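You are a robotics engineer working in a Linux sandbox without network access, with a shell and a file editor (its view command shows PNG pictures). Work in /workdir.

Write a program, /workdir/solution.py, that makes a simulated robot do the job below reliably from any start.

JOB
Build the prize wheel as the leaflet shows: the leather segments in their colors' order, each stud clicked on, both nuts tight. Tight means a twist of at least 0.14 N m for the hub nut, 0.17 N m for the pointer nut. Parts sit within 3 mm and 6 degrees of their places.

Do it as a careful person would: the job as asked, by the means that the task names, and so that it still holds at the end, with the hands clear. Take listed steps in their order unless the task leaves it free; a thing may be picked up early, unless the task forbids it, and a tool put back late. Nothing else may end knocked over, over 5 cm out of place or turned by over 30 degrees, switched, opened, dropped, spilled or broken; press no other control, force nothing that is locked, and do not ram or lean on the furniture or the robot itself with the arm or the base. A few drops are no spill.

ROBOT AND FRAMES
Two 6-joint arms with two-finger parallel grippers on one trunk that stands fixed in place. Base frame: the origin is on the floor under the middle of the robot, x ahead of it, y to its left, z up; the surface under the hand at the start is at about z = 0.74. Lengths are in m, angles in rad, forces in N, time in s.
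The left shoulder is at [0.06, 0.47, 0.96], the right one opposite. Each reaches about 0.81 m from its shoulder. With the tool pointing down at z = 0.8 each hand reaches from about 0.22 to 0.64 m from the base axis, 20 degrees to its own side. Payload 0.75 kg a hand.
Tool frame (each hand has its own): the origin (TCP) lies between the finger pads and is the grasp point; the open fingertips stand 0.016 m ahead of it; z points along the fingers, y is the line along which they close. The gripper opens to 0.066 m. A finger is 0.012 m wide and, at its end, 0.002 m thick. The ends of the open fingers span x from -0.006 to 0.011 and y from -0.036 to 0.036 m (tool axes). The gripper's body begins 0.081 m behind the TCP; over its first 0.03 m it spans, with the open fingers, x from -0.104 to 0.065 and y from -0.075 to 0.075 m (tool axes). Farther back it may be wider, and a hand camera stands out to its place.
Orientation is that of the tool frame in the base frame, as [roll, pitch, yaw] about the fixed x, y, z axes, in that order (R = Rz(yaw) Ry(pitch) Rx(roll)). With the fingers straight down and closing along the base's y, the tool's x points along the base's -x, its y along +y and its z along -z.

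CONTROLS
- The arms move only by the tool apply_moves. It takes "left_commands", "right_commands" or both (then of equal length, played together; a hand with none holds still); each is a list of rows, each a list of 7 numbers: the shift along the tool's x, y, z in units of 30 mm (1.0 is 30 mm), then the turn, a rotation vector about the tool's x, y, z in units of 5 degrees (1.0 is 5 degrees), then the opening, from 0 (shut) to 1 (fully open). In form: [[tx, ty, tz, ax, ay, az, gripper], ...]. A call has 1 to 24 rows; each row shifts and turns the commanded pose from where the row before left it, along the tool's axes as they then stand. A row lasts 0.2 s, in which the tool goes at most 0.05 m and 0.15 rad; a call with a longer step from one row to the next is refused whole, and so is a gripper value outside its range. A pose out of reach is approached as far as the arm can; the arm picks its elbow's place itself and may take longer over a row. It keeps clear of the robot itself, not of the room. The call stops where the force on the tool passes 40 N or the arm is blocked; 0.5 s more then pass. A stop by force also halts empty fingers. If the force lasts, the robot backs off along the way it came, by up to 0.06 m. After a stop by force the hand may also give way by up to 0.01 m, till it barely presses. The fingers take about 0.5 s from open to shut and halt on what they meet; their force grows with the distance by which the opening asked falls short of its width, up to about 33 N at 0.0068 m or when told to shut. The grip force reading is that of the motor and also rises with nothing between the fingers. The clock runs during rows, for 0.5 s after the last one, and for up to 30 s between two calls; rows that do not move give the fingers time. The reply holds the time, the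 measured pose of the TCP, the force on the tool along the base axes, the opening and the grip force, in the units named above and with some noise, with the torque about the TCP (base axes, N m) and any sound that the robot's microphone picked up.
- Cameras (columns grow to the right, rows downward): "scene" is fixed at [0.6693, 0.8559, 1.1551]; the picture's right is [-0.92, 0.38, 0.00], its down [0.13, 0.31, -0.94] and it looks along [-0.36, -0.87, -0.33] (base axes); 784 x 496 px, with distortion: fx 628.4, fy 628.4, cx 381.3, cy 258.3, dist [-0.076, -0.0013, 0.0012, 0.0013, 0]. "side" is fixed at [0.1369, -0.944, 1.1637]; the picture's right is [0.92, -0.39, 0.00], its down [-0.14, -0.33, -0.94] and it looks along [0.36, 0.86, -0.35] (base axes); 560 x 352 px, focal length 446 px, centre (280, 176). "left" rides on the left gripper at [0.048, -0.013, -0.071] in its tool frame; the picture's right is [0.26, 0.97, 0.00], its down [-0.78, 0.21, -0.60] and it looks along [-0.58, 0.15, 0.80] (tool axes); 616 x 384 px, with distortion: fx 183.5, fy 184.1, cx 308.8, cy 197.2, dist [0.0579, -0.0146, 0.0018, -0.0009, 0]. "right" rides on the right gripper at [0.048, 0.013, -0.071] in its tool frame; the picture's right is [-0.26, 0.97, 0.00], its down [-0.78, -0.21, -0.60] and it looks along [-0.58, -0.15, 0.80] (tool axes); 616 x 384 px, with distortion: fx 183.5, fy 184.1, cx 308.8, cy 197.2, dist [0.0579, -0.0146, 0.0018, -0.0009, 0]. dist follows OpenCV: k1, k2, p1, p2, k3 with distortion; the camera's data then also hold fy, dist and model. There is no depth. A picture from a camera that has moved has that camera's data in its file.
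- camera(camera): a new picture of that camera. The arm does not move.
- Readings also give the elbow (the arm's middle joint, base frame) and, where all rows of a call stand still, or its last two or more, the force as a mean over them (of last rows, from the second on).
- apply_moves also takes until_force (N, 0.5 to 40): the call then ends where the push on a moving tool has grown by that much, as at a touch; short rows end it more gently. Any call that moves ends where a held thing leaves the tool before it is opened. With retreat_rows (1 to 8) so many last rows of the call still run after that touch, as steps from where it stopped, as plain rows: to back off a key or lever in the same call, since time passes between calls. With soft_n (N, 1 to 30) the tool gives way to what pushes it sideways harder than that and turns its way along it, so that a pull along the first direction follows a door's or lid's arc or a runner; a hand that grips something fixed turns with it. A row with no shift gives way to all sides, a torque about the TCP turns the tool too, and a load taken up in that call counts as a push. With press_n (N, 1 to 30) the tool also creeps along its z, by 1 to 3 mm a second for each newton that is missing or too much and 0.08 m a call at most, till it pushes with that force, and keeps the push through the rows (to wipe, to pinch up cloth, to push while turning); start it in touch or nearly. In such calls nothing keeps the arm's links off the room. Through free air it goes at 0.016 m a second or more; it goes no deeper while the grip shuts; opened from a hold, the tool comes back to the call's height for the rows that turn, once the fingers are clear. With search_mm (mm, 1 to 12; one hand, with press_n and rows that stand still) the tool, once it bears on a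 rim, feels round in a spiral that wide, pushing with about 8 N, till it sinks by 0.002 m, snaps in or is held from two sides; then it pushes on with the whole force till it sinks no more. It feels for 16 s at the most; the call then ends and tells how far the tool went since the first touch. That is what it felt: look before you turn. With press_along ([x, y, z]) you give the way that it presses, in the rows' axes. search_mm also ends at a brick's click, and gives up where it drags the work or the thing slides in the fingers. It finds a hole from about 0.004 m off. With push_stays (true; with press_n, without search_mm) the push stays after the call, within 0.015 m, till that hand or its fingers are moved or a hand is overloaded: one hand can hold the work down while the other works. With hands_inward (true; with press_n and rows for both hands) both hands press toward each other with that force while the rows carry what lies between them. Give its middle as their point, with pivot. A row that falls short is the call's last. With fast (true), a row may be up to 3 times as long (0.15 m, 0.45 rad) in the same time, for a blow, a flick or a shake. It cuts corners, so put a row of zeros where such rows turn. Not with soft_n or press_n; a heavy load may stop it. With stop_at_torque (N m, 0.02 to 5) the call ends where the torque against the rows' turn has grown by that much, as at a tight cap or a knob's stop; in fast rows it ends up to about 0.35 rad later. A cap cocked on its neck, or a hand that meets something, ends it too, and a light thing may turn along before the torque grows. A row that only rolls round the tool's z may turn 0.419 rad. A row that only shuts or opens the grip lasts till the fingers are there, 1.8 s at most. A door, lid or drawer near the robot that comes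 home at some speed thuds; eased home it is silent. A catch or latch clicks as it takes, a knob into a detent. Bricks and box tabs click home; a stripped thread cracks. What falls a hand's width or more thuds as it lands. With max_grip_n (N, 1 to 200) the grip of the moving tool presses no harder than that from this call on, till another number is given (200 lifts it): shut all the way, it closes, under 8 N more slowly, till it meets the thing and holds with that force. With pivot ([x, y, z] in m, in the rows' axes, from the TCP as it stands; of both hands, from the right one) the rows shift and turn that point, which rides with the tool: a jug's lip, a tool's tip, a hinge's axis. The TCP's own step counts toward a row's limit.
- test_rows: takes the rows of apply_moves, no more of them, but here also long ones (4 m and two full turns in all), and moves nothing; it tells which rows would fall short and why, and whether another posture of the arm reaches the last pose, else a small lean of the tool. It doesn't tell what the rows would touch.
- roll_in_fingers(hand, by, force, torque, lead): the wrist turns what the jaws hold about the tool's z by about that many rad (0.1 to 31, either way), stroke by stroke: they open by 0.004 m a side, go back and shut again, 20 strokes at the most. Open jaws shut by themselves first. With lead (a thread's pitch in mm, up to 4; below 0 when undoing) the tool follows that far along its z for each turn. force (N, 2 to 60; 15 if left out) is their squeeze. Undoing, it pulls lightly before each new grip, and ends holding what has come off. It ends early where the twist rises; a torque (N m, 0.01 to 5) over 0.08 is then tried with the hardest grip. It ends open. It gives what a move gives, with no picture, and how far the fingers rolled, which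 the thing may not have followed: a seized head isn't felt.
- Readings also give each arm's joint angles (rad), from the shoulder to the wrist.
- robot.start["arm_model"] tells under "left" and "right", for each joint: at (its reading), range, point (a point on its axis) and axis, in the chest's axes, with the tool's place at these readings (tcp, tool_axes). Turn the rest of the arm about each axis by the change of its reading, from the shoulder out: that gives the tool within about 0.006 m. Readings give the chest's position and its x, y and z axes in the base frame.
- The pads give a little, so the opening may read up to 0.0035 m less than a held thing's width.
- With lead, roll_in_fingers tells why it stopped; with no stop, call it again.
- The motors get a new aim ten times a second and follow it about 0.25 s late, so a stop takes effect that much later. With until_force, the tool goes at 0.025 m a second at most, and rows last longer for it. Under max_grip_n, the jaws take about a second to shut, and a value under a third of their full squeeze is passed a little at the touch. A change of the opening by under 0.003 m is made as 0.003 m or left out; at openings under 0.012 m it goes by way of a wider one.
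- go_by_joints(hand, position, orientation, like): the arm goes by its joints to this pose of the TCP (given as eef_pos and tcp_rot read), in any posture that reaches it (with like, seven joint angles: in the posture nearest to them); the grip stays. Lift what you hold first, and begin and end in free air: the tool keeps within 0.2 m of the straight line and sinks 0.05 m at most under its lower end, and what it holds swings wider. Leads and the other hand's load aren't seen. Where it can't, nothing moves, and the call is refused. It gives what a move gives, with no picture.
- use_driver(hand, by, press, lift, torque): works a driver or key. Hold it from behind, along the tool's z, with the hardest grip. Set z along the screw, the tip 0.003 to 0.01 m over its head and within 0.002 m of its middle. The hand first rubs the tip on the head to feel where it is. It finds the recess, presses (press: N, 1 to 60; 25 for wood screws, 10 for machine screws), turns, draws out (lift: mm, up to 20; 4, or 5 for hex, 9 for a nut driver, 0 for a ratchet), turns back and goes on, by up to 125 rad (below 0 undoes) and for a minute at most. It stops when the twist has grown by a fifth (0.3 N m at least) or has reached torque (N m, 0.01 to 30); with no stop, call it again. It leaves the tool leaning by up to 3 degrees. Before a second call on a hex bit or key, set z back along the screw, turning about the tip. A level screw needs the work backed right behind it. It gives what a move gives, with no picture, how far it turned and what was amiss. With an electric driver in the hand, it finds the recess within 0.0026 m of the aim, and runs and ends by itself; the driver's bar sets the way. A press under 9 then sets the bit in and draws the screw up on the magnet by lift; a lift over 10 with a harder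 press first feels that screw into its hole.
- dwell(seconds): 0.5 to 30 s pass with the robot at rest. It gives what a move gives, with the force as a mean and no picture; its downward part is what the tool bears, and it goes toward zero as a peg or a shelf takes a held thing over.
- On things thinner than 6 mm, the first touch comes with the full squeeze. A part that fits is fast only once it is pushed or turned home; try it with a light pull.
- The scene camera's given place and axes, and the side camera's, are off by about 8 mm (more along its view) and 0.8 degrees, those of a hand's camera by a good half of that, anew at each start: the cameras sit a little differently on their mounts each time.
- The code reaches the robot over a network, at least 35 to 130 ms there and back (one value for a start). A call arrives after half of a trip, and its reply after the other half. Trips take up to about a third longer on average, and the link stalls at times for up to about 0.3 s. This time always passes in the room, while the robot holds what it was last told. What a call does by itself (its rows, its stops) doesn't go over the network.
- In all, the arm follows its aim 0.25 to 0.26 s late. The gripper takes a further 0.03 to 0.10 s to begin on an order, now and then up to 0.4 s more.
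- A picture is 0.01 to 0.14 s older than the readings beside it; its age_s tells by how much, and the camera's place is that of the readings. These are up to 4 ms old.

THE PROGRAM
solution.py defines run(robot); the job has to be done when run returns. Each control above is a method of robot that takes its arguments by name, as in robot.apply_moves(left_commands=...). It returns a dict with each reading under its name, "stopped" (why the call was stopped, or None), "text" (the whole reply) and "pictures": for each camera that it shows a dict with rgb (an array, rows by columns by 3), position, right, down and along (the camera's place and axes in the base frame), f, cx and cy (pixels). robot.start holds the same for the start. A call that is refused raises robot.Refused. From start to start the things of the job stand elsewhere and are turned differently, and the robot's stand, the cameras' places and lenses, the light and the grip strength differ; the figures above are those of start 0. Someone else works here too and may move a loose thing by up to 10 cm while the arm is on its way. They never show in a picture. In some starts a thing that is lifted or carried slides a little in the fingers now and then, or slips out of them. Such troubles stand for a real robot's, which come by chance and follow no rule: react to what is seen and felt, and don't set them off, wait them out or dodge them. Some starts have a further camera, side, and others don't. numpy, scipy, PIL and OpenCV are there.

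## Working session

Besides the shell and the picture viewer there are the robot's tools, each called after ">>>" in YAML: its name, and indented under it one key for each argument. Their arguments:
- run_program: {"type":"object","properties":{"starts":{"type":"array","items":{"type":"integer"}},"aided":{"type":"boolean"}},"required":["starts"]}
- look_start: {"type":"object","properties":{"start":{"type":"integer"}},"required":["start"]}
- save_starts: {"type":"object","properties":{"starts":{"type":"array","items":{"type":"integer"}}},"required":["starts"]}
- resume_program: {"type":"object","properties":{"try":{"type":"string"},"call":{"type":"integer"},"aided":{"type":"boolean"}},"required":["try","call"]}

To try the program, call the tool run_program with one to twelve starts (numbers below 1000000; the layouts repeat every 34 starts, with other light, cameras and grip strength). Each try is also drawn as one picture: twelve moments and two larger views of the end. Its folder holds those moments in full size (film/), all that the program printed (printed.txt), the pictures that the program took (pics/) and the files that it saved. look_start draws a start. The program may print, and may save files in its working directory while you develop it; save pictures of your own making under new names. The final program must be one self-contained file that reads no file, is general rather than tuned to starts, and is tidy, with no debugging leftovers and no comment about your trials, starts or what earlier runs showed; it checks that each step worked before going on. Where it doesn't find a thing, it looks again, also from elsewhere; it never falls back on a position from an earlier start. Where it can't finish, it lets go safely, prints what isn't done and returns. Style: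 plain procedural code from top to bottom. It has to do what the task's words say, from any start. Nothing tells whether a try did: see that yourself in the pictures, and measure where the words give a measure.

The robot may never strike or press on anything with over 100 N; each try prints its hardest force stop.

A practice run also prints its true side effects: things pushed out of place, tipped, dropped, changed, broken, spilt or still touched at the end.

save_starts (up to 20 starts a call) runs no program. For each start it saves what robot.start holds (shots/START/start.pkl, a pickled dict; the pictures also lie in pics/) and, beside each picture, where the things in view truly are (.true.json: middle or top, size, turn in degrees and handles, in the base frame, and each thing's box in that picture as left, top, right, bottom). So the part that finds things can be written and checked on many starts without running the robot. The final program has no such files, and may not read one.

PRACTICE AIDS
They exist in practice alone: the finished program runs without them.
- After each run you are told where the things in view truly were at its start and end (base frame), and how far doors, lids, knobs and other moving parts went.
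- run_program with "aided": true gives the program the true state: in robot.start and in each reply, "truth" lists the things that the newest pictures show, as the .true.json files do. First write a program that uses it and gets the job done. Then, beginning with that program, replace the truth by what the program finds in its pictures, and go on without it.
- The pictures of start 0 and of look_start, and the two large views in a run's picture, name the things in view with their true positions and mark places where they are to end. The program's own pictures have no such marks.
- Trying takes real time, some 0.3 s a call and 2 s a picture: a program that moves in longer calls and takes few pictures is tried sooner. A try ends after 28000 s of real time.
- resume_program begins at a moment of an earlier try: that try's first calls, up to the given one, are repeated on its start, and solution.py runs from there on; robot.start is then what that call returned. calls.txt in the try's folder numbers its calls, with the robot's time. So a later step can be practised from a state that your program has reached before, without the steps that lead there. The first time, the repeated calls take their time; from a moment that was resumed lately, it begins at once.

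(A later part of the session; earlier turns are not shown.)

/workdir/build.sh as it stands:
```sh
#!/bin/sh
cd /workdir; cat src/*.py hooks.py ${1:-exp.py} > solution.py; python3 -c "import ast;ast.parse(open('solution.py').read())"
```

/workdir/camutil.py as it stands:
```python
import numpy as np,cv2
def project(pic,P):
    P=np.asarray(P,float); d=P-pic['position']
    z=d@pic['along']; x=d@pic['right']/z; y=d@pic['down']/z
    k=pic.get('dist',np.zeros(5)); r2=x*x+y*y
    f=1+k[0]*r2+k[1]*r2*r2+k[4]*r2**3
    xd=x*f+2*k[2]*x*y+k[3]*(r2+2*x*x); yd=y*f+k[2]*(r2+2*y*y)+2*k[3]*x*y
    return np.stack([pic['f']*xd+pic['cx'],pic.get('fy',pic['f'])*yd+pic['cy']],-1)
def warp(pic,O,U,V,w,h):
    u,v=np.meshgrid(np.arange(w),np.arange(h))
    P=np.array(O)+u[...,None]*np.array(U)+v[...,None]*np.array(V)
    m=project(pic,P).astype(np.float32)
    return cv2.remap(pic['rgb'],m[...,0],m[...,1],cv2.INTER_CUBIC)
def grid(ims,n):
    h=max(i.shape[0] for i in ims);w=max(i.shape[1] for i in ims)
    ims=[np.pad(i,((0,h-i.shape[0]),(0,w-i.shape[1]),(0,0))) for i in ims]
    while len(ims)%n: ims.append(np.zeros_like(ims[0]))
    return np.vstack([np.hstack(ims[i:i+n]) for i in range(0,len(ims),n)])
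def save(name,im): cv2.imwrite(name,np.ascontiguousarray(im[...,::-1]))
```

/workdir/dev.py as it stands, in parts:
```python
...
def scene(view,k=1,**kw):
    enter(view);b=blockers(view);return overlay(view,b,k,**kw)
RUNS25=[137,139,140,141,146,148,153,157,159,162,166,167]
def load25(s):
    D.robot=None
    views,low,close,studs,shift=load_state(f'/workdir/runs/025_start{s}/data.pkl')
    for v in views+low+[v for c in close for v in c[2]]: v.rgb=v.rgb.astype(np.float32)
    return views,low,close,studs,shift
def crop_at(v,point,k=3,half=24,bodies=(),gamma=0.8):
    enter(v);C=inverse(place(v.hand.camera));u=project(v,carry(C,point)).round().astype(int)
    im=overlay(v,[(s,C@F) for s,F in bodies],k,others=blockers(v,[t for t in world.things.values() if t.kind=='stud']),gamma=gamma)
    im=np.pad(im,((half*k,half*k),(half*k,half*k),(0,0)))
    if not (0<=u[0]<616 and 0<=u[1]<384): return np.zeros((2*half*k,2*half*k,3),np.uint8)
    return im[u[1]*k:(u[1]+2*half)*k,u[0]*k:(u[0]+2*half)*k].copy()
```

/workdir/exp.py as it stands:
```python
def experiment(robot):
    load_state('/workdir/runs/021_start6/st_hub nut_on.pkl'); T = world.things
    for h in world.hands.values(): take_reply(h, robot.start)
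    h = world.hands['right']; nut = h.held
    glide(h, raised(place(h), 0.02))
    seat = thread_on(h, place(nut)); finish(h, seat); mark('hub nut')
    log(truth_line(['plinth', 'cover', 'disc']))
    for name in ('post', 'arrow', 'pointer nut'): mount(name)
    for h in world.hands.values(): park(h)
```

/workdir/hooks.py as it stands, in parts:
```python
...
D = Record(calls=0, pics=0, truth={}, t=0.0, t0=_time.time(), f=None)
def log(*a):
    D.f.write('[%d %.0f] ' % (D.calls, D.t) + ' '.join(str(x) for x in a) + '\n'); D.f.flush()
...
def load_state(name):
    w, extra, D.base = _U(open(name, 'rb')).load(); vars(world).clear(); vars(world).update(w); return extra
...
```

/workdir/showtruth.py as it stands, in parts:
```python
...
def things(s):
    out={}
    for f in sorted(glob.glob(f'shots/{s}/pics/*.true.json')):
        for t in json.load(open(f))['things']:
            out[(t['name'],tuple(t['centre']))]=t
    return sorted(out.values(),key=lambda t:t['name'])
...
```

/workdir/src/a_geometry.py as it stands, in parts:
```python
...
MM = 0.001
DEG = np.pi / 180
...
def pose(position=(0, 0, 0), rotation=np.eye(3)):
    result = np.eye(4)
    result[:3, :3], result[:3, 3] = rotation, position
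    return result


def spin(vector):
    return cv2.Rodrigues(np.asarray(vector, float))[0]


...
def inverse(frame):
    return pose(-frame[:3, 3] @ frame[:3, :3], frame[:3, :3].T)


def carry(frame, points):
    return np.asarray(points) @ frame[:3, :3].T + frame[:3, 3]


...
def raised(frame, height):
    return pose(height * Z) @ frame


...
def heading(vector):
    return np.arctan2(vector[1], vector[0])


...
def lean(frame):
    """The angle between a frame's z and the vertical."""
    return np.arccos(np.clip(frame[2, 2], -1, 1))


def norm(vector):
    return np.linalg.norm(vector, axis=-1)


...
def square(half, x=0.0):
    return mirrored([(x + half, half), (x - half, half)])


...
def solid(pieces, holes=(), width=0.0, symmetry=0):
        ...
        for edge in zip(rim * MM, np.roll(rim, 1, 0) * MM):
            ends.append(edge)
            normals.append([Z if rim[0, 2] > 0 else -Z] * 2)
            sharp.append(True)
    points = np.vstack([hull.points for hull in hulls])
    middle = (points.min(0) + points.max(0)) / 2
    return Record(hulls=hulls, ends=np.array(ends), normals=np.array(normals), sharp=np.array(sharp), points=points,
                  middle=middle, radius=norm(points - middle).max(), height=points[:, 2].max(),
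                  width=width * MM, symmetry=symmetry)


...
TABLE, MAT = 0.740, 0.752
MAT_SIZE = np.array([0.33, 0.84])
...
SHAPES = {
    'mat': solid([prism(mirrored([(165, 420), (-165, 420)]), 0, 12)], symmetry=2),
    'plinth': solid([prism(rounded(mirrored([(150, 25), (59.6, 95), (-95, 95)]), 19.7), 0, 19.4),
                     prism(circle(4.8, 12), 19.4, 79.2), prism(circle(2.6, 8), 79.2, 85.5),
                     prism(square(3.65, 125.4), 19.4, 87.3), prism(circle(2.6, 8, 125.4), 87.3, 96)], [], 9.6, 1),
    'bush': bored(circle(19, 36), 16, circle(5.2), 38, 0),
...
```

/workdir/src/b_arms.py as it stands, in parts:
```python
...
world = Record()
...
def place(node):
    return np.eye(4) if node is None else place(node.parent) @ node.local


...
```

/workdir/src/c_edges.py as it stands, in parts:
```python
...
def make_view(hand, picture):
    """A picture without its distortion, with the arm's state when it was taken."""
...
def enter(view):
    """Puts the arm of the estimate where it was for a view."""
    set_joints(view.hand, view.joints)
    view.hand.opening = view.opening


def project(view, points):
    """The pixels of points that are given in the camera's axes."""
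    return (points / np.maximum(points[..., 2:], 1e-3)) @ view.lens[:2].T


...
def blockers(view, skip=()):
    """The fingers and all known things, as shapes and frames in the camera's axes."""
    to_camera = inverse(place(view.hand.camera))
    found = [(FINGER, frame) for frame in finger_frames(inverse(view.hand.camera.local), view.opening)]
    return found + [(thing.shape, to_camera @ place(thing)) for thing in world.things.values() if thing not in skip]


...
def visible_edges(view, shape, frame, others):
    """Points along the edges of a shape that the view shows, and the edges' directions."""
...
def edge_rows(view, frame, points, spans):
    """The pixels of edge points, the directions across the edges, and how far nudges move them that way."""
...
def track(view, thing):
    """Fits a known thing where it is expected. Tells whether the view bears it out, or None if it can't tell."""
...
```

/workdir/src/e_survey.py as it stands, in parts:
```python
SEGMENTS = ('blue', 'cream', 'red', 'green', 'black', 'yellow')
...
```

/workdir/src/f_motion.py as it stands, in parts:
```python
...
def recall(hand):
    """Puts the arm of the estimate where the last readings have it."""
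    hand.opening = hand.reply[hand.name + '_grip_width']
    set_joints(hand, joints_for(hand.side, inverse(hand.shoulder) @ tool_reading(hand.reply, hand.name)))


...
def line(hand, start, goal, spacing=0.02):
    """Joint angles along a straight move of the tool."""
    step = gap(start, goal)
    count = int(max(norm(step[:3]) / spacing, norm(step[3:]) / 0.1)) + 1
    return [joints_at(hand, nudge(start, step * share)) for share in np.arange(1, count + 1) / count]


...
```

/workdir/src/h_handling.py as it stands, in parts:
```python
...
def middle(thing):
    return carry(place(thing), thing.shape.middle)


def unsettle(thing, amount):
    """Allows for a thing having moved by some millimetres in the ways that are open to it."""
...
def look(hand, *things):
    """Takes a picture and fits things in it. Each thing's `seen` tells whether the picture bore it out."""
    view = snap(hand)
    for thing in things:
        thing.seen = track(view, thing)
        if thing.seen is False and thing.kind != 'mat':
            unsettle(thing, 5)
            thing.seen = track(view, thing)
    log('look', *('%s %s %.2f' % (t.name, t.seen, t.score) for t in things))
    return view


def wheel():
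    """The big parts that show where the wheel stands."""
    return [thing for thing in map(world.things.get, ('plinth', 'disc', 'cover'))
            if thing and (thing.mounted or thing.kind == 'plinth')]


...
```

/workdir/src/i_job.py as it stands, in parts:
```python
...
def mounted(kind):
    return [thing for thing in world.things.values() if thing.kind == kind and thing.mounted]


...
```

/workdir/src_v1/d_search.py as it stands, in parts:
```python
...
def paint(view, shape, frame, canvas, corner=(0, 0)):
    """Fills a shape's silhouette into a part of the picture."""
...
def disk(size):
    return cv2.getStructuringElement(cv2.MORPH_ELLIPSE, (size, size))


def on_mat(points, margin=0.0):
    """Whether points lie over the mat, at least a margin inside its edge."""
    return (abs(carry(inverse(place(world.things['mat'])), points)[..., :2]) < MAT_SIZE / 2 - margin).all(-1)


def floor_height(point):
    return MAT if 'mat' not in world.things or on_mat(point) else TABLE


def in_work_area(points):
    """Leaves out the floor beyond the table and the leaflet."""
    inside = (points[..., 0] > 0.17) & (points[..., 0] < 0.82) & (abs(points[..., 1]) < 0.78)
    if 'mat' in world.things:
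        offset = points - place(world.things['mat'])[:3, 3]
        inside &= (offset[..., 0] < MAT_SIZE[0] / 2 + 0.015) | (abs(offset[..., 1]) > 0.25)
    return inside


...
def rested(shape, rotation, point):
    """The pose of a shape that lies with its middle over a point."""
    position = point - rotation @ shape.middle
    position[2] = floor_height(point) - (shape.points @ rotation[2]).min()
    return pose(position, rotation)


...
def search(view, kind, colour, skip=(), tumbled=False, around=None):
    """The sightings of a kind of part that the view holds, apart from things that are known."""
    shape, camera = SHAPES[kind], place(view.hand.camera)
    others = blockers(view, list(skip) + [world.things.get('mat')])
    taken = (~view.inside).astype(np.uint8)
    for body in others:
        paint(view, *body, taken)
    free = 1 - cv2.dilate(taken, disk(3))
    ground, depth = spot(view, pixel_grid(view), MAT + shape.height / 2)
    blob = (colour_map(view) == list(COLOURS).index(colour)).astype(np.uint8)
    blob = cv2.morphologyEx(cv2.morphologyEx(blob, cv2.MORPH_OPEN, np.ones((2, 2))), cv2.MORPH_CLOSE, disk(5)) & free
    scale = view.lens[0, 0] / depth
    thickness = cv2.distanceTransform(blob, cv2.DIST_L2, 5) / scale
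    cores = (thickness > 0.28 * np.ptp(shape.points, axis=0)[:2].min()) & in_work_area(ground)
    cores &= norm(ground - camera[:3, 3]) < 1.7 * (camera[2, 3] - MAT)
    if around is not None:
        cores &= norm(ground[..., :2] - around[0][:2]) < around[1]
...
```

```bash
cd /workdir && cat > t20.py <<'EOF'
from dev import *
D.robot=None
ims=[]
for n in (1,12):
    hn,pic,D.truth=load_state(f'runs/026_start6/snap{n:03d}.pkl'); T=world.things;h=world.hands[hn];v=make_view(h,pic);enter(v)
    unsettle(T['disc'],5)
    for t in [T['disc']]+mounted('segment')+mounted('stud')+[T['cover'],T['disc']]:
        s=track(v,t);print(t.name,s,'%.2f'%t.score,end='; ')
    print(place(T['plinth'])[:3,3]*1e3)
    ims.append(scene(v,3)[0:800,350:1400])
save('v/a.png',grid(ims,2))
EOF
python3 t20.py
```

```text
disc True 0.54; blue True 0.89; cream True 0.73; red True 0.73; green True 0.66; black True 0.93; yellow None 0.74; stud 1 True 0.78; stud 2 None 0.91; stud 3 True 0.83; stud 4 True 0.75; stud 5 True 0.95; stud 6 True 0.59; cover True 0.60; disc True 0.79; [ 380.364 -175.407  752.594]
disc True 0.54; blue True 0.85; cream True 0.76; red True 0.84; green True 0.61; black True 0.90; yellow True 0.71; stud 1 True 0.69; stud 2 None 0.91; stud 3 None 0.94; stud 4 True 0.83; stud 5 True 0.93; stud 6 None 0.92; cover True 0.72; disc True 0.78; [ 381.13  -175.058  752.663]
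```

View /workdir/v/a.png

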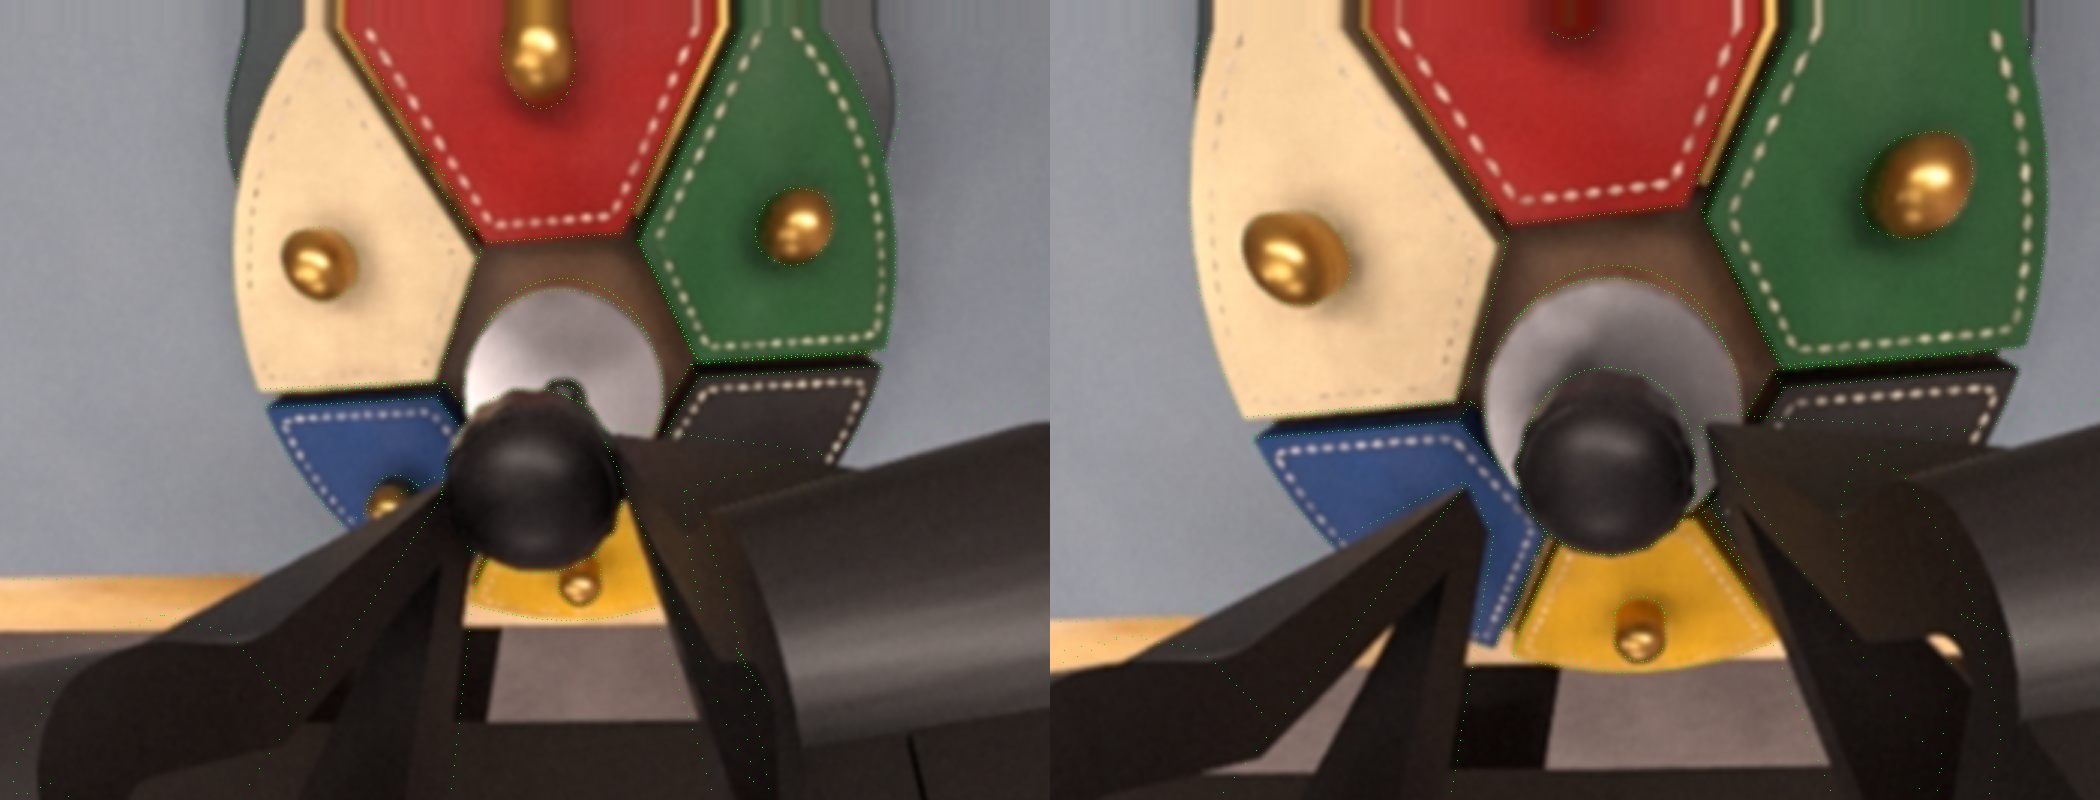

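```bash
cd /workdir && python3 - <<'EOF'
p='src/h_handling.py'; s=open(p).read()
s=s.replace("('plinth', 'disc', 'cover'))","('plinth', 'disc', *SEGMENTS, 'cover'))")
s=s.replace("""    log('look', *('%s %s %.2f' % (t.name, t.seen, t.score) for t in things))""","""    log('look', *('%s%s%.0f' % (t.name[:4].strip() + t.name[5:6] * (t.kind == 'stud'), {True: '+', False: '-', None: '?'}[t.seen], t.score * 100) for t in things))""")
open(p,'w').write(s)
EOF
sed -i 's/raised(place(h), 0.02)/raised(place(h), 0.004)/' exp.py; ./build.sh
```

```text
(no output)
```

>>> resume_program:
  try: "021_start6"
  call: 687
  aided: true

```text
start 6: the program ran to its end; ended at 1582 s after 336 calls; force stops 0; side effects: none; picture: runs/027_start6/film.png
truly, at the start (base frame, m): wheel plinth middle [0.428, -0.01, 0.8], turned -90.0 degrees; nylon bush middle [0.416, 0.289, 0.76], turned -104.0 degrees; wheel disc middle [0.563, 0.363, 0.769], turned 7.0 degrees; red leather segment middle [0.549, -0.215, 0.759], turned 9.0 degrees; cream leather segment middle [0.3, -0.345, 0.759], turned 18.0 degrees; blue leather segment middle [0.431, -0.195, 0.759], turned 0.0 degrees; yellow leather segment middle [0.571, -0.339, 0.759], turned 95.0 degrees; black leather segment middle [0.412, -0.403, 0.759], turned 103.0 degrees; green leather segment middle [0.329, -0.213, 0.759], turned -40.0 degrees; hub cover middle [0.43, 0.148, 0.761], turned -90.0 degrees; pointer post middle [0.354, 0.162, 0.782], turned -2.0 degrees; pointer arrow middle [0.505, 0.165, 0.757], turned 152.0 degrees; dome stud middle [0.275, 0.372, 0.759], turned 52.0 degrees; dome stud middle [0.296, 0.453, 0.747], turned -173.0 degrees; dome stud middle [0.268, 0.328, 0.759], turned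 -93.0 degrees; dome stud middle [0.283, 0.083, 0.759], turned 108.0 degrees
truly, at the end (base frame, m): wheel plinth middle [0.404, -0.173, 0.8], turned -90.0 degrees; wheel disc middle [0.377, -0.174, 0.805], turned 152.0 degrees; red leather segment middle [0.439, -0.172, 0.803], turned 2.0 degrees; cream leather segment middle [0.406, -0.12, 0.803], turned 61.0 degrees; blue leather segment middle [0.344, -0.121, 0.803], turned 121.0 degrees; yellow leather segment middle [0.315, -0.176, 0.803], turned -179.0 degrees; black leather segment middle [0.348, -0.228, 0.803], turned -119.0 degrees; green leather segment middle [0.409, -0.227, 0.803], turned -59.0 degrees; hub cover middle [0.377, -0.174, 0.821], turned 162.0 degrees; pointer post middle [0.502, -0.172, 0.802], turned -90.0 degrees; pointer arrow middle [0.479, -0.173, 0.836], turned -90.0 degrees; dome stud middle [0.408, -0.116, 0.819], turned 15.0 degrees; dome stud middle [0.443, -0.172, 0.819], turned -116.0 degrees; dome stud middle [0.412, -0.23, 0.818], turned -71.0 degrees; dome stud middle [0.342, -0.118, 0.819], turned -173.0 degrees; dome stud middle [0.311, -0.176, 0.819], turned -29.0 degrees
in mount
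    raise Trouble(f'the {name} could not be mounted')
<run_path>.Trouble: the pointer nut could not be mounted

calls 336 pics 96 real 1401
```

```bash
cd /workdir; cut -c1-170 runs/027_start6/log.txt | grep -v "^ " | head -150
```

```text
[4 942] look hub+81 plin?94 disc+54 blue+90 crea+70 red+73 gree+74 blac+89 yell?74 cove+70
[6 943] look hub+83 plin?94 disc+72 blue+91 crea+72 red+76 gree+65 blac+91 yell?74 cove-51
[7 945] ready [-0.  -0.2 11.5 -0.1 -0.   0.1]
[8 946] touch [-0.4  0.6  6.3  0.   0.  -0.1]
[9 947] bear [-0.4  0.6  6.3  0.3 -0.1 -0.2] [-0.8  1.3  8.8]
[12 958] pull -0.0038291882048513415 [ -1.6  -3.3 -12.2]
[12 958] STATE hub nut_on call 12
[17 970] look plin?94 disc+73 blue+88 crea+77 red+87 gree+78 blac+72 yell+71 cove+59 hub+76
[19 973] regrip [ 0.   0.4 84.7] [ 0.5  0.1  0.7  1.  -0.1  0.1] 0.0286 11.0
[21 987] stroke False 5.189526211234321 0.08387394936352593 [-0.18, 0.08, 0.16] [ 7.3  7.5 -2.8] 0.0286
[26 1000] look plin?94 disc+70 blue+82 crea+78 red+62 gree+74 blac?72 yell+73 cove+69 hub+69
[30 1004] regrip [-0.   0.5 83.7] [ 0.3  0.1  0.2  1.2 -0.  -0.3] 0.0286 11.8
[32 1020] stroke False 5.191234562745191 0.08285754951255876 [0.07, -0.09, 0.22] [5.3 6.3 0.1] 0.0286
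[37 1032] look plin?94 disc+70 blue+81 crea+78 red+67 gree+76 blac+64 yell+71 cove+74 hub+69
[39 1034] regrip [-0.   0.5 82.8] [ 0.6 -0.3  0.1 -0.2  0.1 -0.2] 0.0289 13.7
[41 1049] stroke False 5.187159699362356 0.08196076936523944 [-0.05, 0.1, 0.09] [ 9.8  8.9 -4.8] 0.0286
[46 1061] look plin?94 disc+67 blue+81 crea+80 red+83 gree+67 blac?64 yell+68 cove+62 hub+69
[50 1065] regrip [ 0.   0.5 81.9] [ 1.4 -0.3  0.  -0.8  0.2 -0.2] 0.0289 13.2
[52 1079] stroke False 5.18887307490296 0.08103512493745951 [0.12, -0.08, 0.14] [ 9.2  6.3 -4.1] 0.0286
[57 1091] look plin?94 disc+69 blue+85 crea+80 red+94 gree+60 blac?64 yell+60 cove+65 hub+77
[60 1094] regrip [-0.   0.5 81. ] [ 1.5 -0.1  0.4 -0.7  0.5  0.3] 0.0289 13.8
[62 1109] stroke False 5.183356018567787 0.08016745236587225 [0.08, 0.12, 0.09] [ 5.1  3.  -3.4] 0.0289
[67 1121] look plin?94 disc+70 blue+80 crea+80 red+90 gree+58 blac?64 yell+66 cove+70 hub+71
[71 1125] regrip [-0.1  0.5 80.1] [-0.1 -0.1 -0.1  0.3  0.1  0.1] 0.0291 13.8
[73 1142]    REPLY apply_moves {'stop_at_torque': 0.06} ['stopped in row 20 (right hand): the torque grew by the amount asked; the commanded pose is now the measured one'
[73 1142] stroke True 5.175417677936965 0.07926868262035944 [0.01, 0.09, -0.09] [4.1 3.7 3.5] 0.0291
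[77 1150] look plin?94 disc+65 blue+70 crea+91 red+87 gree+63 blac+89 yell+64 cove+74 hub+67
[81 1154] regrip [-0.1  0.5 78.6] [ 0.6  0.4  0.4 -0.  -0.2 -0.1] 0.0283 22.8
[82 1162] tighten False 0.27952070810756924 [0.05, -0.08, 0.58] [ 1.5 -0.1  5.7] 0.0281
[87 1170] look plin?94 disc+67 blue+79 crea+79 red+84 gree+61 blac?89 yell+64 cove+70 hub+65
[89 1172] regrip [-0.2  0.5 78.9] [-1.8 -0.  -0.2  0.5 -0.2 -0.8] 0.0291 13.1
[90 1174]    REPLY apply_moves {'stop_at_torque': 0.06} ['stopped in row 3 (right hand): the torque grew by the amount asked; the commanded pose is now the measured one']
[90 1174] stroke True 0.24909642493029027 0.0789087008999243 [0.06, -0.12, -0.21] [-1.4 -1.5  0.3] 0.0286
[94 1180] look plin?94 disc+69 blue+68 crea+90 red+85 gree+72 blac+71 yell+68 cove+76 hub+70
[98 1184] regrip [-0.2  0.5 78.6] [-0.1  0.1 -0.4 -0.1 -0.8  0.1] 0.0283 22.8
[99 1186]    REPLY apply_moves {'stop_at_torque': 0.196} ['stopped in row 4 (right hand): the torque grew by the amount asked; the commanded pose is now the measured one'
[99 1186] tighten True -0.2586659419384363 [-0.04, 0.18, -0.05] [ 0.4  1.3 -0.2] 0.0283
[103 1189] look plin+96 disc+72 blue+75 crea+91 red+68 gree+67 blac+92 yell+71 cove+71 hub+95
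[103 1189] LEFT hub nut [ 0.  -0.5 -0.3  0.1  0.1 -0. ] T:[ -6.  -2. -22.] y162 t0 z[0.812, 0.83]
[103 1189] STATE hub nut call 103
[103 1189] plinth [0.404, -0.173, 0.8] y-90 t0 z0.752; disc [0.377, -0.174, 0.805] y152 t0 z0.788; cover [0.377, -0.174, 0.821] y162 t0 z0.812
[103 1189] PLAN post None
[103 1189] RELAY post left 0 0.3828556833738533 [0.32  0.01  0.752]
[106 1198] look post+81 mat+99
[108 1199] look post+65
[110 1200] grasp post [-0.6 -0.5 -1.2 -0.1 -0.1  0.1]
[113 1202] look post+79
[113 1202] held 0.0216 [-0.3  0.  -1.  -0.1  0.  -0.2]
[115 1207] look post+79 mat?99
[117 1209] put down [ 0.4 -0.1  0.9  0.  -0.1 -0.2]
[121 1212] look post+77
[121 1212] PLAN post ('right', 0, 0, np.float64(0.07))
[124 1222] look post+73 mat?99
[126 1223] look post+55
[129 1226] grasp post [-0.1 -0.5 -0.1  0.4  0.1  0.2]
[132 1228] look post+62
[132 1228] held 0.0211 [-0.3  0.8 -0.6  0.   0.7 -0.3]
[132 1228] STATE post_held call 132
[134 1232] look post+68 plin+92 disc+55 blue?75 crea?91 red+77 gree+88 blac?92 yell?71 cove?71
[136 1234] look post+68 plin+96 disc+53 blue?75 crea?91 red+64 gree+92 blac?92 yell?71 cove?71
[138 1236] ready [-0.1  0.1 79.9 -0.4  0.2 -0.1]
[139 1237] touch [ 0.7 -0.1 66.5 -0.  -0.1  0.1]
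[140 1238] bear [ 1.2 -0.4 63.2  0.3 -0.1 -0.1] [3.1 1.7 4.6]
[141 1240] lower [ 2.1 -0.2 -0.4  0.6 -0.4 -0.2] [2.8 2.2 3.9]
[145 1243] look plin+87 disc?53 blue?75 crea?91 red+95 gree?92 blac?92 yell?71 cove?71 post+74
[145 1243] LEFT post [-0.1  0.7 -2.3 -0.2 -0.2 -0. ] T:[-7. -2.  2.] y-90 t0 z[0.772, 0.832]
[145 1243] STATE post call 145
[145 1243] PLAN arrow None
[145 1243] RELAY arrow left 0 0.6510215548432698 [ 0.352 -0.021  0.752]
[149 1254] look arro+87 mat?99
[151 1255] look arro+83
[153 1257] grasp arrow [-0.1  0.2 -1.7  0.1 -0.1 -0.4]
[156 1259] look arro+81
[156 1259] held 0.0229 [-0.7 -0.1 -0.6  0.1  0.5 -0.6]
[158 1264] look arro+79 mat?99
[160 1266] put down [-0.4  0.  -0.5 -0.1  0.  -0.1]
[164 1269] look arro+84
[164 1269] PLAN arrow ('right', 0, 0, np.float64(0.78))
[167 1280] look arro+84 mat?99
[169 1281] look arro+73
[171 1283] grasp arrow [ 0.4  0.  -1.  -0.2 -0.1 -0. ]
[174 1285] look arro+74
[174 1285] held 0.0229 [-0.9  0.3 -0.9  1.   0.6  0.1]
[174 1285] STATE arrow_held call 174
[176 1290] look arro+82 plin+98 disc+48 blue?75 crea+90 red+63 gree+88 blac?92 yell?71 cove?71
[178 1291] look arro+78 plin+97 disc+55 blue?75 crea+95 red+80 gree+87 blac?92 yell?71 cove?71
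[181 1294] ready [-0.1  0.3 21.5  0.2  0.1  0.2]
[182 1295] touch [ 1.5 -0.2  7.8  0.  -0.3  0.1]
[183 1296] bear [ 0.3  0.3  4.2  0.  -0.2 -0. ] [-5.4 -3.9  2.6]
[184 1299] stir [ 0.5  0.1  2.6 -0.2  0.  -0.1] [-9.1 -4.3 -0.4]
[185 1300] lower [ 0.6  0.4 -0.1 -0.1 -0.4  0.2] [3.2 1.2 7.3]
[189 1303] look plin+93 disc+61 blue?75 crea?95 red+87 gree+87 blac?92 yell?71 cove?71 arro+84
[189 1303] LEFT arrow [-0.8 -0.4  0.5  1.2  0.7 -0. ] T:[-6. -2. -2.] y-90 t5 z[0.828, 0.844]
[189 1303] STATE arrow call 189
[195 1318] not found pointer nut 0
[207 1345] not found pointer nut 1
[237 1394] not found pointer nut 2
[237 1394] TROUBLE the pointer nut is not to be found
[237 1394] RIGHT pointer nut left 4.590628079073035 29.997670342085147
[239 1399] look poin-47 mat?99
[239 1399] TROUBLE the pointer nut is not where it was
[244 1409] not found pointer nut 0
[256 1436] not found pointer nut 1
[286 1484] not found pointer nut 2
[286 1484] TROUBLE the pointer nut is not to be found
[286 1484] RIGHT pointer nut left 16.63072773731321 90.00348730447895
[288 1492] look poin-46 mat+100
[288 1492] TROUBLE the pointer nut is not where it was
[294 1508] not found pointer nut 0
[306 1535] not found pointer nut 1
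[336 1582] not found pointer nut 2
[336 1582] TROUBLE the pointer nut is not to be found
[336 1582] Traceback (most recent call last):
<run_path>.Trouble: the pointer nut could not be mounted

[336 1582] END 96 pics 1401 s real
```

```bash
cd /workdir && cat > t20.py <<'EOF'
from dev import *
D.robot=None
ims=[]
load_state('runs/027_start6/st_arrow.pkl');t=world.things['pointer nut'];P=middle(t);print(P,lean(place(t))/DEG)
for n in range(34,60):
    hn,pic,D.truth=load_state(f'runs/027_start6/snap{n:03d}.pkl'); T=world.things;h=world.hands[hn];v=make_view(h,pic);enter(v)
    C=inverse(place(h.camera));d=carry(C,P);u=project(v,d)
    if d[2]<0.25 and 0<u[0]<616 and 0<u[1]<384:
        print(n,D.base,d); ims.append(crop_at(v,P,6,30))
save('v/a.png',grid(ims[:8],4))
EOF
python3 t20.py
```

```text
[0.382 0.384 0.76 ] 0.011812097050075427
35 192 [-0.003 -0.021  0.139]
36 195 [-0.007 -0.018  0.14 ]
37 198 [-0.008 -0.066  0.205]
38 201 [-0.007 -0.065  0.205]
39 204 [-0.01  -0.018  0.143]
40 207 [-0.004 -0.019  0.14 ]
42 211 [ 0.385 -0.115  0.235]
43 213 [ 0.29  -0.187  0.199]
45 217 [-0.006 -0.178  0.207]
53 234 [-0.007 -0.026  0.136]
54 237 [-0.003 -0.019  0.138]
55 239 [ 0.002 -0.064  0.134]
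56 241 [-0.009 -0.02   0.139]
57 244 [-0.002 -0.017  0.139]
58 247 [-0.01  -0.068  0.205]
59 250 [-0.003 -0.064  0.207]
```

View /workdir/v/a.png

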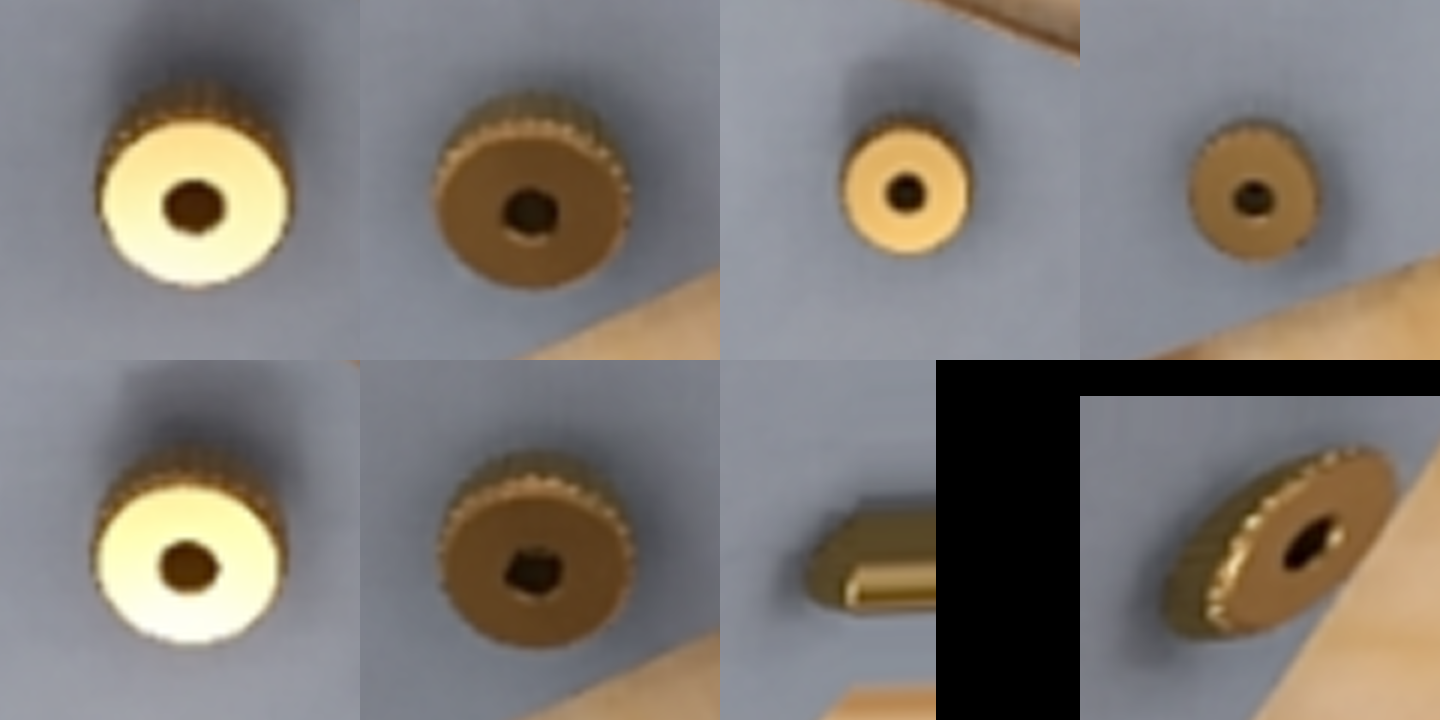

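```bash
cd /workdir && python3 - <<'EOF'
p='src/a_geometry.py'; s=open(p).read()
s=s.replace("width=width * MM, symmetry=symmetry)","width=width * MM, symmetry=symmetry, holes=[rim * MM for rim in holes])")
open(p,'w').write(s)
p='src/d_search.py'; s=open(p).read()
s=s.replace('''        inside &= (offset[..., 0] < MAT_SIZE[0] / 2 + 0.015) | (abs(offset[..., 1]) > 0.25)
''','''        inside &= (offset[..., 0] < MAT_SIZE[0] / 2 + 0.015) | (abs(offset[..., 1]) > 0.25)
        inside &= (offset[..., 0] > -MAT_SIZE[0] / 2 - 0.05) & (abs(offset[..., 1]) < 0.58)
''')
s=s.replace('''    others = blockers(view, list(skip) + [world.things.get('mat')])
    taken = (~view.inside).astype(np.uint8)
    for body in others:
        paint(view, *body, taken)
    free = 1 - cv2.dilate(taken, disk(3))
''','''    others = blockers(view, list(skip) + [world.things.get('mat')])
    free = open_pixels(view, others, 3)
''')
s=s.replace('''def on_mat(''','''def open_pixels(view, bodies, margin):
    """The mask of the pixels that none of the bodies covers."""
    taken = (~view.inside).astype(np.uint8)
    for body in bodies:
        paint(view, *body, taken)
    return 1 - cv2.dilate(taken, disk(margin))


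def on_mat(''',1)
open(p,'w').write(s)
open('src/d_tiny.py','w').write('''

# ---------------------------------------------------------------- finding small shiny parts by their outline

# The radius and the height (mm) of the circle that each of them shows from above.
CIRCLES = {'hub nut': (15, 15), 'pointer nut': (12.2, 15), 'stud': (7.8, 7.5)}
ALL_STANCES = [spin(yaw * Z) @ spin(tilt * DEG * Y) for tilt in (0, 30, 60, 90, 110, 130, 155, 180)
               for yaw in np.linspace(0, 2 * np.pi, max(1, round(18 * np.sin(tilt * DEG))), endpoint=False)]


def edge_field(rgb):
    """A complex number for each pixel: near one in size at a clear edge, with twice the edge's angle."""
    tones = np.log(rgb.clip(0) + 16)
    slopes = (cv2.Sobel(tones, cv2.CV_32F, 1, 0) + 1j * cv2.Sobel(tones, cv2.CV_32F, 0, 1)) / 8
    return np.square(slopes).sum(2) / (np.square(abs(slopes)).sum(2) + 0.027 ** 2)


def round_spots(views, kind, skip):
    """The places at which the views, seen from above, agree on a circle like that of a part; the best first."""
    radius, height = CIRCLES[kind]
    corner = np.array([0.2, -0.7])
    grid = np.dstack(np.meshgrid(corner[0] + np.arange(580) * MM, corner[1] + np.arange(1400) * MM, [0], indexing='ij'))
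    floors = np.where(on_mat(grid, -1 * MM), MAT, TABLE)
    steps = np.arange(-int(radius) - 4, int(radius) + 5)
    offsets = np.add.outer(1j * steps, steps)
    ring = np.exp(-0.5 * np.square((abs(offsets) - radius) / 1.1))
    kernel = ring / ring.sum() * np.exp(2j * np.angle(offsets))
    totals, weights = np.zeros((2, *floors.shape), np.float32)
    for view in views:
        enter(view)
        camera = place(view.hand.camera)
        free, reach = open_pixels(view, blockers(view, [*skip, world.things['mat']]), 5), camera[2, 3] - MAT
        first, last = ((camera[:2, 3] + np.array([[-reach], [reach]]) - corner) / MM).clip(0).astype(int)
        window = np.s_[first[0]:last[0], first[1]:last[1]]
        for floor in np.unique(floors[window]):
            points = grid[window] + (floor + height * MM) * Z
            seen = carry(inverse(camera), points)
            pixels = project(view, seen).astype(np.float32)
            shown = cv2.remap(free, pixels, None, cv2.INTER_NEAREST) * (seen[..., 2] > 0.02)
            field = edge_field(cv2.remap(view.rgb, pixels, None, cv2.INTER_CUBIC)) * shown
            fit = cv2.filter2D(field.real, -1, kernel.real) + cv2.filter2D(field.imag, -1, kernel.imag)
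            weight = shown * (floors[window] == floor) * (1 - (norm((points - camera[:3, 3])[..., :2]) / reach) ** 2)
            totals[window] += weight.clip(0) * cv2.dilate(fit, disk(3))
            weights[window] += weight.clip(0)
    for hand in world.hands.values():
        recall(hand)
    merit = totals / (weights + 0.4) * in_work_area(grid)
    peaks = (merit == cv2.dilate(merit, disk(2 * int(radius) + 5))) & (merit > 0.2)
    log('spots', kind, np.sort(merit[peaks])[::-1][:8].round(2))
    return list((grid[peaks] + (floors[peaks, None] + height * MM) * Z)[np.argsort(-merit[peaks])])


def match_stance(views, shape, point, skip):
    """The pose in which a part near a point best explains some close views, and how well it does."""
    steps = np.arange(-10, 11) * MM
    shifts = np.dstack(np.meshgrid(steps, steps, [0]))
    floors = {floor_height(point + 0.015 * spin(k * Z)[:, 0]) for k in range(6)}
    frames = [raised(rested(shape, rotation, point), floor - floor_height(point))
              for rotation in ALL_STANCES for floor in floors]
    totals = np.zeros((len(frames), *shifts.shape[:2]))
    for view in views:
        enter(view)
        to_camera, others = inverse(place(view.hand.camera)), blockers(view, skip)
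        field, tones = edge_field(view.rgb) * view.inside, np.log(view.rgb.clip(0).mean(2) + 16)
        moves = project(view, carry(to_camera, point + shifts)) - project(view, carry(to_camera, point))
        girth = np.pi * shape.width * view.lens[0, 0] / carry(to_camera, point)[2] / 1.5

        def sample(image, pixels):
            cells = np.clip((pixels + moves[:, :, None]).round().astype(int), 0, np.array(image.shape[::-1]) - 1)
            return image[cells[..., 1], cells[..., 0]]

        for frame, total in zip(to_camera @ frames, totals):
            points, spans, _ = visible_edges(view, shape, frame, others)
            pixels, across, _ = edge_rows(view, frame, points, spans)
            merit = ((sample(field, pixels) * (across @ [1, -1j]) ** 2).real - 0.15).sum(2) / girth
            for rim in shape.holes:
                centre = carry(frame, rim.mean(0))
                facing = -centre @ frame[:3, 2] / norm(centre) * (1 if rim[0, 2] > 0 else -1)
                hole, face = (sample(tones, project(view, centre + size * (carry(frame, rim) - centre)))
                              for size in (0.4, 1.7))
                darkness = np.percentile(face, 25, axis=2) - hole.mean(2)
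                merit += np.clip(2 * facing - 0.5, 0, 1) * HW * np.clip(darkness - H0, -0.5, 0.3)
            total += cv2.dilate(merit, disk(3)) / len(views)
    D.match = totals, frames
    best = np.unravel_index(totals.argmax(), totals.shape)
    return pose(shifts[best[1:]]) @ frames[best[0]], totals[best]


HW, H0 = 0.6, 0.3
''')
EOF
cat > t21.py <<'EOF'
from dev import *
import time
ims=[];D.f=open('/dev/null','w')
if len(sys.argv)>1: exec(sys.argv[1])
for s in RUNS25:
    views,low,close,studs,shift=load25(s);sh=SHAPES['stud']
    skip=[t for t in world.things.values() if t.kind=='stud'];line=[]
    for t in skip: t.local=pose([0,0,-5])
    for t,p,vs in close:
        t0=time.time();F,a=match_stance(vs,sh,p,skip);tot,fr=D.match;b=tot.reshape(len(fr),-1).max(1)
        i=next(i for i in np.argsort(-b) if fr[i][:3,2]@F[:3,2]<0.6)
        line.append('t%3d: %3.0f %.2f (%3.0f %.2f) dz%3.0f'%(t['tilt'],lean(F)/DEG,a,lean(fr[i])/DEG,b[i],(carry(F,sh.middle)[2]-p[2])*1e3))
        for v in vs: ims.append(crop_at(v,carry(F,sh.middle),4,20,[(sh,F)]))
    print(s,' | '.join(line),'%.1fs'%(time.time()-t0))
save('v/a.png',grid(ims,9))
EOF
python3 t21.py
```

```text
137 t 90:  90 0.78 ( 90 0.70) dz  0 | t  0:   0 0.66 ( 90 0.48) dz  1 | t  0:   0 0.81 ( 90 0.59) dz  1 1.9s
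139 t 89:  90 0.93 (  0 0.63) dz  0 | t  0:   0 0.58 ( 90 0.45) dz  1 | t  0:   0 0.81 ( 90 0.72) dz  1 2.5s
140 t 90:  90 0.90 ( 90 0.59) dz  0 | t  0:   0 0.86 ( 90 0.74) dz  1 | t  0:   0 0.78 ( 90 0.63) dz  1 2.5s
141 t  0:   0 0.64 (110 0.55) dz  1 | t 88:  90 0.86 ( 90 0.65) dz  0 | t  0:   0 0.92 ( 90 0.84) dz  1 1.4s
146 t 90:  90 0.97 ( 90 0.71) dz  0 | t  0:  30 0.54 ( 90 0.47) dz  4 | t  0:   0 0.91 ( 90 0.80) dz  1 1.4s
148 t 89:  90 0.87 (  0 0.66) dz  0 | t  0:   0 0.64 ( 90 0.54) dz  1 | t  0:   0 0.73 (110 0.53) dz  1 2.7s
153 t125: 130 1.02 ( 60 0.71) dz  0 | t  0:   0 0.90 ( 90 0.76) dz  1 | t  0:   0 0.81 ( 90 0.68) dz  1 2.6s
157 t 90:  90 0.61 ( 90 0.49) dz  0 | t  0:  60 0.17 ( 60 0.15) dz 15 | t161: 155 1.15 (130 0.56) dz  0 2.2s
159 t180: 180 1.28 (  0 0.62) dz  1 | t  0:   0 0.90 ( 90 0.75) dz  1 | t  0:   0 0.93 (110 0.81) dz  1 1.3s
162 t 90:  90 0.87 ( 30 0.72) dz  0 | t 90:  60 0.63 ( 30 0.52) dz  3 | t  0:  90 0.81 ( 90 0.76) dz  0 2.4s
166 t  0:   0 0.63 (110 0.52) dz  1 | t 89:  90 0.86 (130 0.63) dz  0 | t 90:  90 0.82 ( 90 0.72) dz  0 2.7s
167 t  0:  60 0.04 ( 60 0.03) dz 15 | t 90:  90 0.99 ( 90 0.67) dz  0 | t  0:   0 0.64 (110 0.55) dz  1 2.6s
```

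```bash
cd /workdir && cat > t22.py <<'EOF'
from dev import *
ims=[];D.f=open('/dev/null','w')
for s,i in ((146,1),(157,1),(162,1),(162,2),(167,0),(157,0)):
    views,low,close,studs,shift=load25(s);sh=SHAPES['stud']
    skip=[t for t in world.things.values() if t.kind=='stud']
    t,p,vs=close[i];F,a=match_stance(vs,sh,p,skip);print(s,t['centre'],shift,t['yaw'],[ (round(norm(middle(x)-p)*1e3)) for x in skip], carry(inverse(place(world.things['mat'])),p))
    for v in vs: ims.append(crop_at(v,p,4,32,[(sh,F)]))
save('v/a.png',grid(ims,6))
EOF
python3 t22.py
```

```text
146 [0.307, 0.191, 0.747] [ 0.006  0.003 -0.   ] -104.0 [4, 155, 113, 62, 229, 107] [-0.165  0.253  0.007]
157 [0.414, 0.468, 0.747] [-0.005 -0.002  0.   ] -25.0 [235, 306, 231, 15, 182, 430] [-0.064  0.396  0.007]
162 [0.305, 0.13, 0.747] [ 0.001 -0.002  0.   ] 90.0 [135, 197, 119, 3, 167, 84] [-0.175  0.289  0.007]
162 [0.328, 0.255, 0.759] [ 0.001 -0.002  0.   ] 119.0 [9, 85, 233, 125, 287, 66] [-0.152  0.414  0.019]
167 [0.305, 0.357, 0.747] [ 0.006 -0.003 -0.   ] 104.0 [273, 214, 448, 329, 59, 2] [-0.175  0.365  0.007]
157 [0.307, 0.257, 0.747] [-0.005 -0.002  0.   ] -90.0 [45, 107, 9, 233, 57, 389] [-0.171  0.185  0.007]
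```

View /workdir/v/a.png

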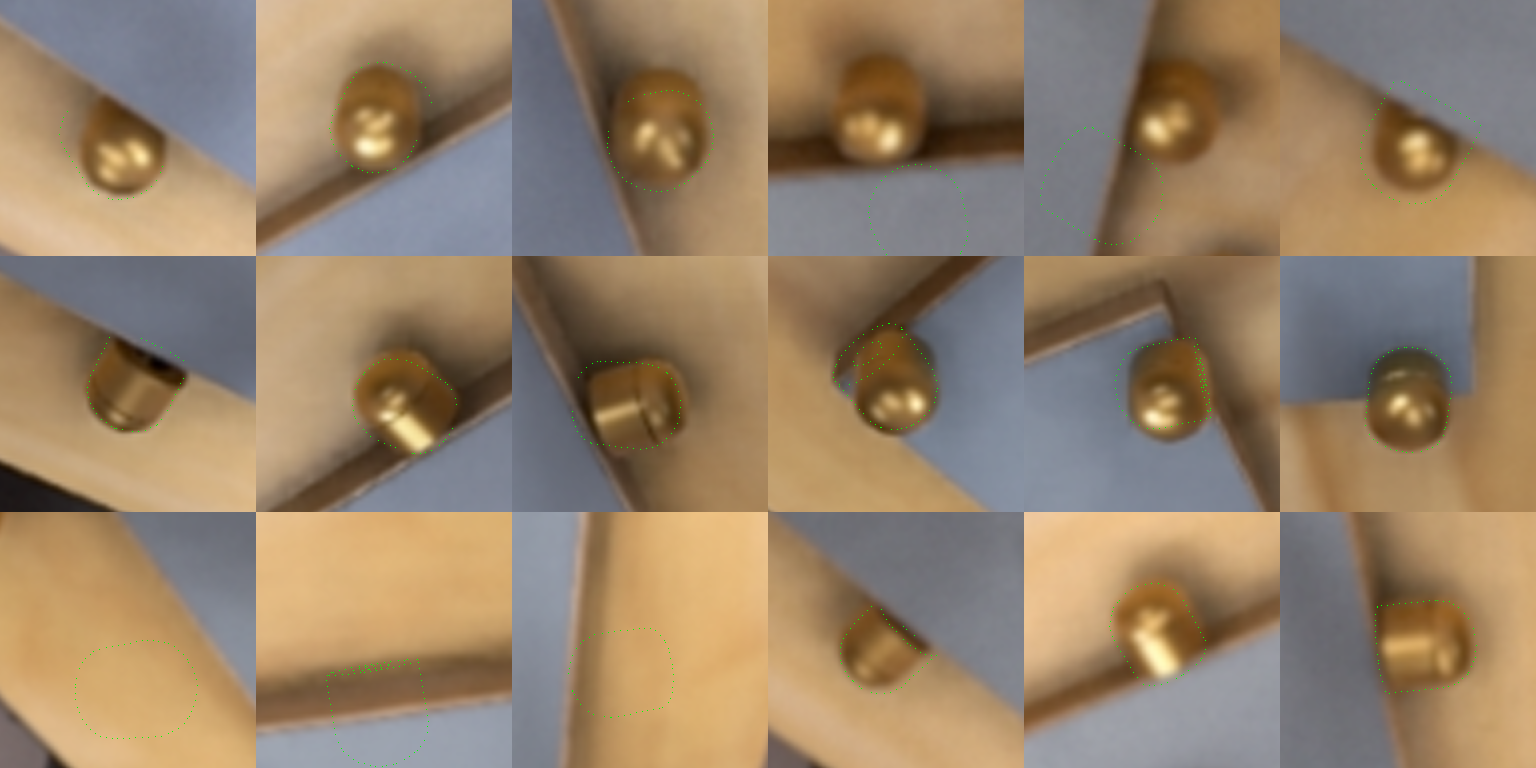

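```bash
cd /workdir && cat > t22.py <<'EOF'
from dev import *
ims=[];D.f=open('/dev/null','w')
def ortho(views,h=MAT,k=1.0):
    g=np.dstack(np.meshgrid(np.arange(0.75,0.2,-MM/k),np.arange(0.65,-0.65,-MM/k),[h],indexing='ij')).astype(np.float32)
    im=np.zeros(g.shape,np.float32);best=np.full(g.shape[:2],9.0)
    for v in views:
        enter(v);C=place(v.hand.camera);seen=carry(inverse(C),g);px=project(v,seen).astype(np.float32)
        ok=cv2.remap(open_pixels(v,blockers(v,list(world.things.values())),9),px,None,cv2.INTER_NEAREST)*(seen[...,2]>0.02)>0
        d=norm(g-C[:3,3]);m=ok&(d<best);best[m]=d[m];im[m]=cv2.remap(v.rgb,px,None,cv2.INTER_LINEAR)[m]
    return im.clip(0,255).astype(np.uint8)
if __name__=='__main__':
  for s in RUNS25:
    views,low,close,studs,shift=load25(s);mat=world.things['mat'];F=place(mat)
    sc=[]
    for v in views: enter(v);r=track(v,mat);sc.append('%s%.0f'%({True:'+',False:'-',None:'?'}[r],mat.score*100))
    print(s,F[:3,3],'%.1f'%(heading(F[:3,0])/DEG),*sc)
    if s in (146,157,137,162):
        im=ortho(views,k=0.75);c=carry(F,mat.shape.points)
        cv2.polylines(im,[cv2.convexHull((np.c_[0.65-c[:,1],0.75-c[:,0]]*750).astype(np.int32))],True,(0,255,0));ims.append(im)
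  save('v/a.png',grid(ims,2))
EOF
python3 t22.py
```

```text
137 [ 0.439 -0.063  0.74 ] 0.1 +90 +95 ?95 ?95 ?95 +95 +80 +94 +98 ?98 +94 +94
139 [0.474 0.04  0.74 ] -0.1 +77 +79 ?79 ?79 ?79 +69 +80 +86 +87 +56 -54 +63
140 [ 0.483 -0.058  0.74 ] 0.2 +94 +97 ?97 ?97 +74 +88 +91 +97 +98 ?98 +93 +89
141 [0.483 0.043 0.74 ] 0.5 +92 +99 ?99 ?99 ?99 +90 +73 +78 +97 ?97 +81 +78
146 [ 0.481 -0.057  0.74 ] 0.7 +74 +77 ?77 ?77 ?77 +73 +71 +79 +89 +98 +93 +81
148 [0.48  0.041 0.74 ] 0.0 +81 +95 ?95 ?95 ?95 +78 +92 +96 +98 -53 -54 +64
153 [0.482 0.04  0.74 ] -0.2 +89 +93 ?93 ?93 ?93 +85 +93 +97 +97 -51 -53 +71
157 [0.474 0.07  0.74 ] 0.1 -53 +71 +62 -42 -48 +56 +74 +67 -47 -15 -11 -31
159 [ 0.43  -0.009  0.74 ] 0.2 +87 ?87 ?87 ?87 ?87 +95 +84 +98 +99 +87 +58 +83
162 [ 0.48  -0.161  0.74 ] -0.1 +92 +95 ?95 ?95 +95 +95 +88 +95 +98 ?98 +97 +91
166 [ 0.474 -0.058  0.74 ] 0.4 +67 +82 +96 ?96 +84 +81 +75 +81 +93 +97 +92 +79
167 [ 0.485 -0.012  0.74 ] -0.2 +79 +95 ?95 ?95 ?95 +81 +90 +95 +96 +87 +68 +86
```

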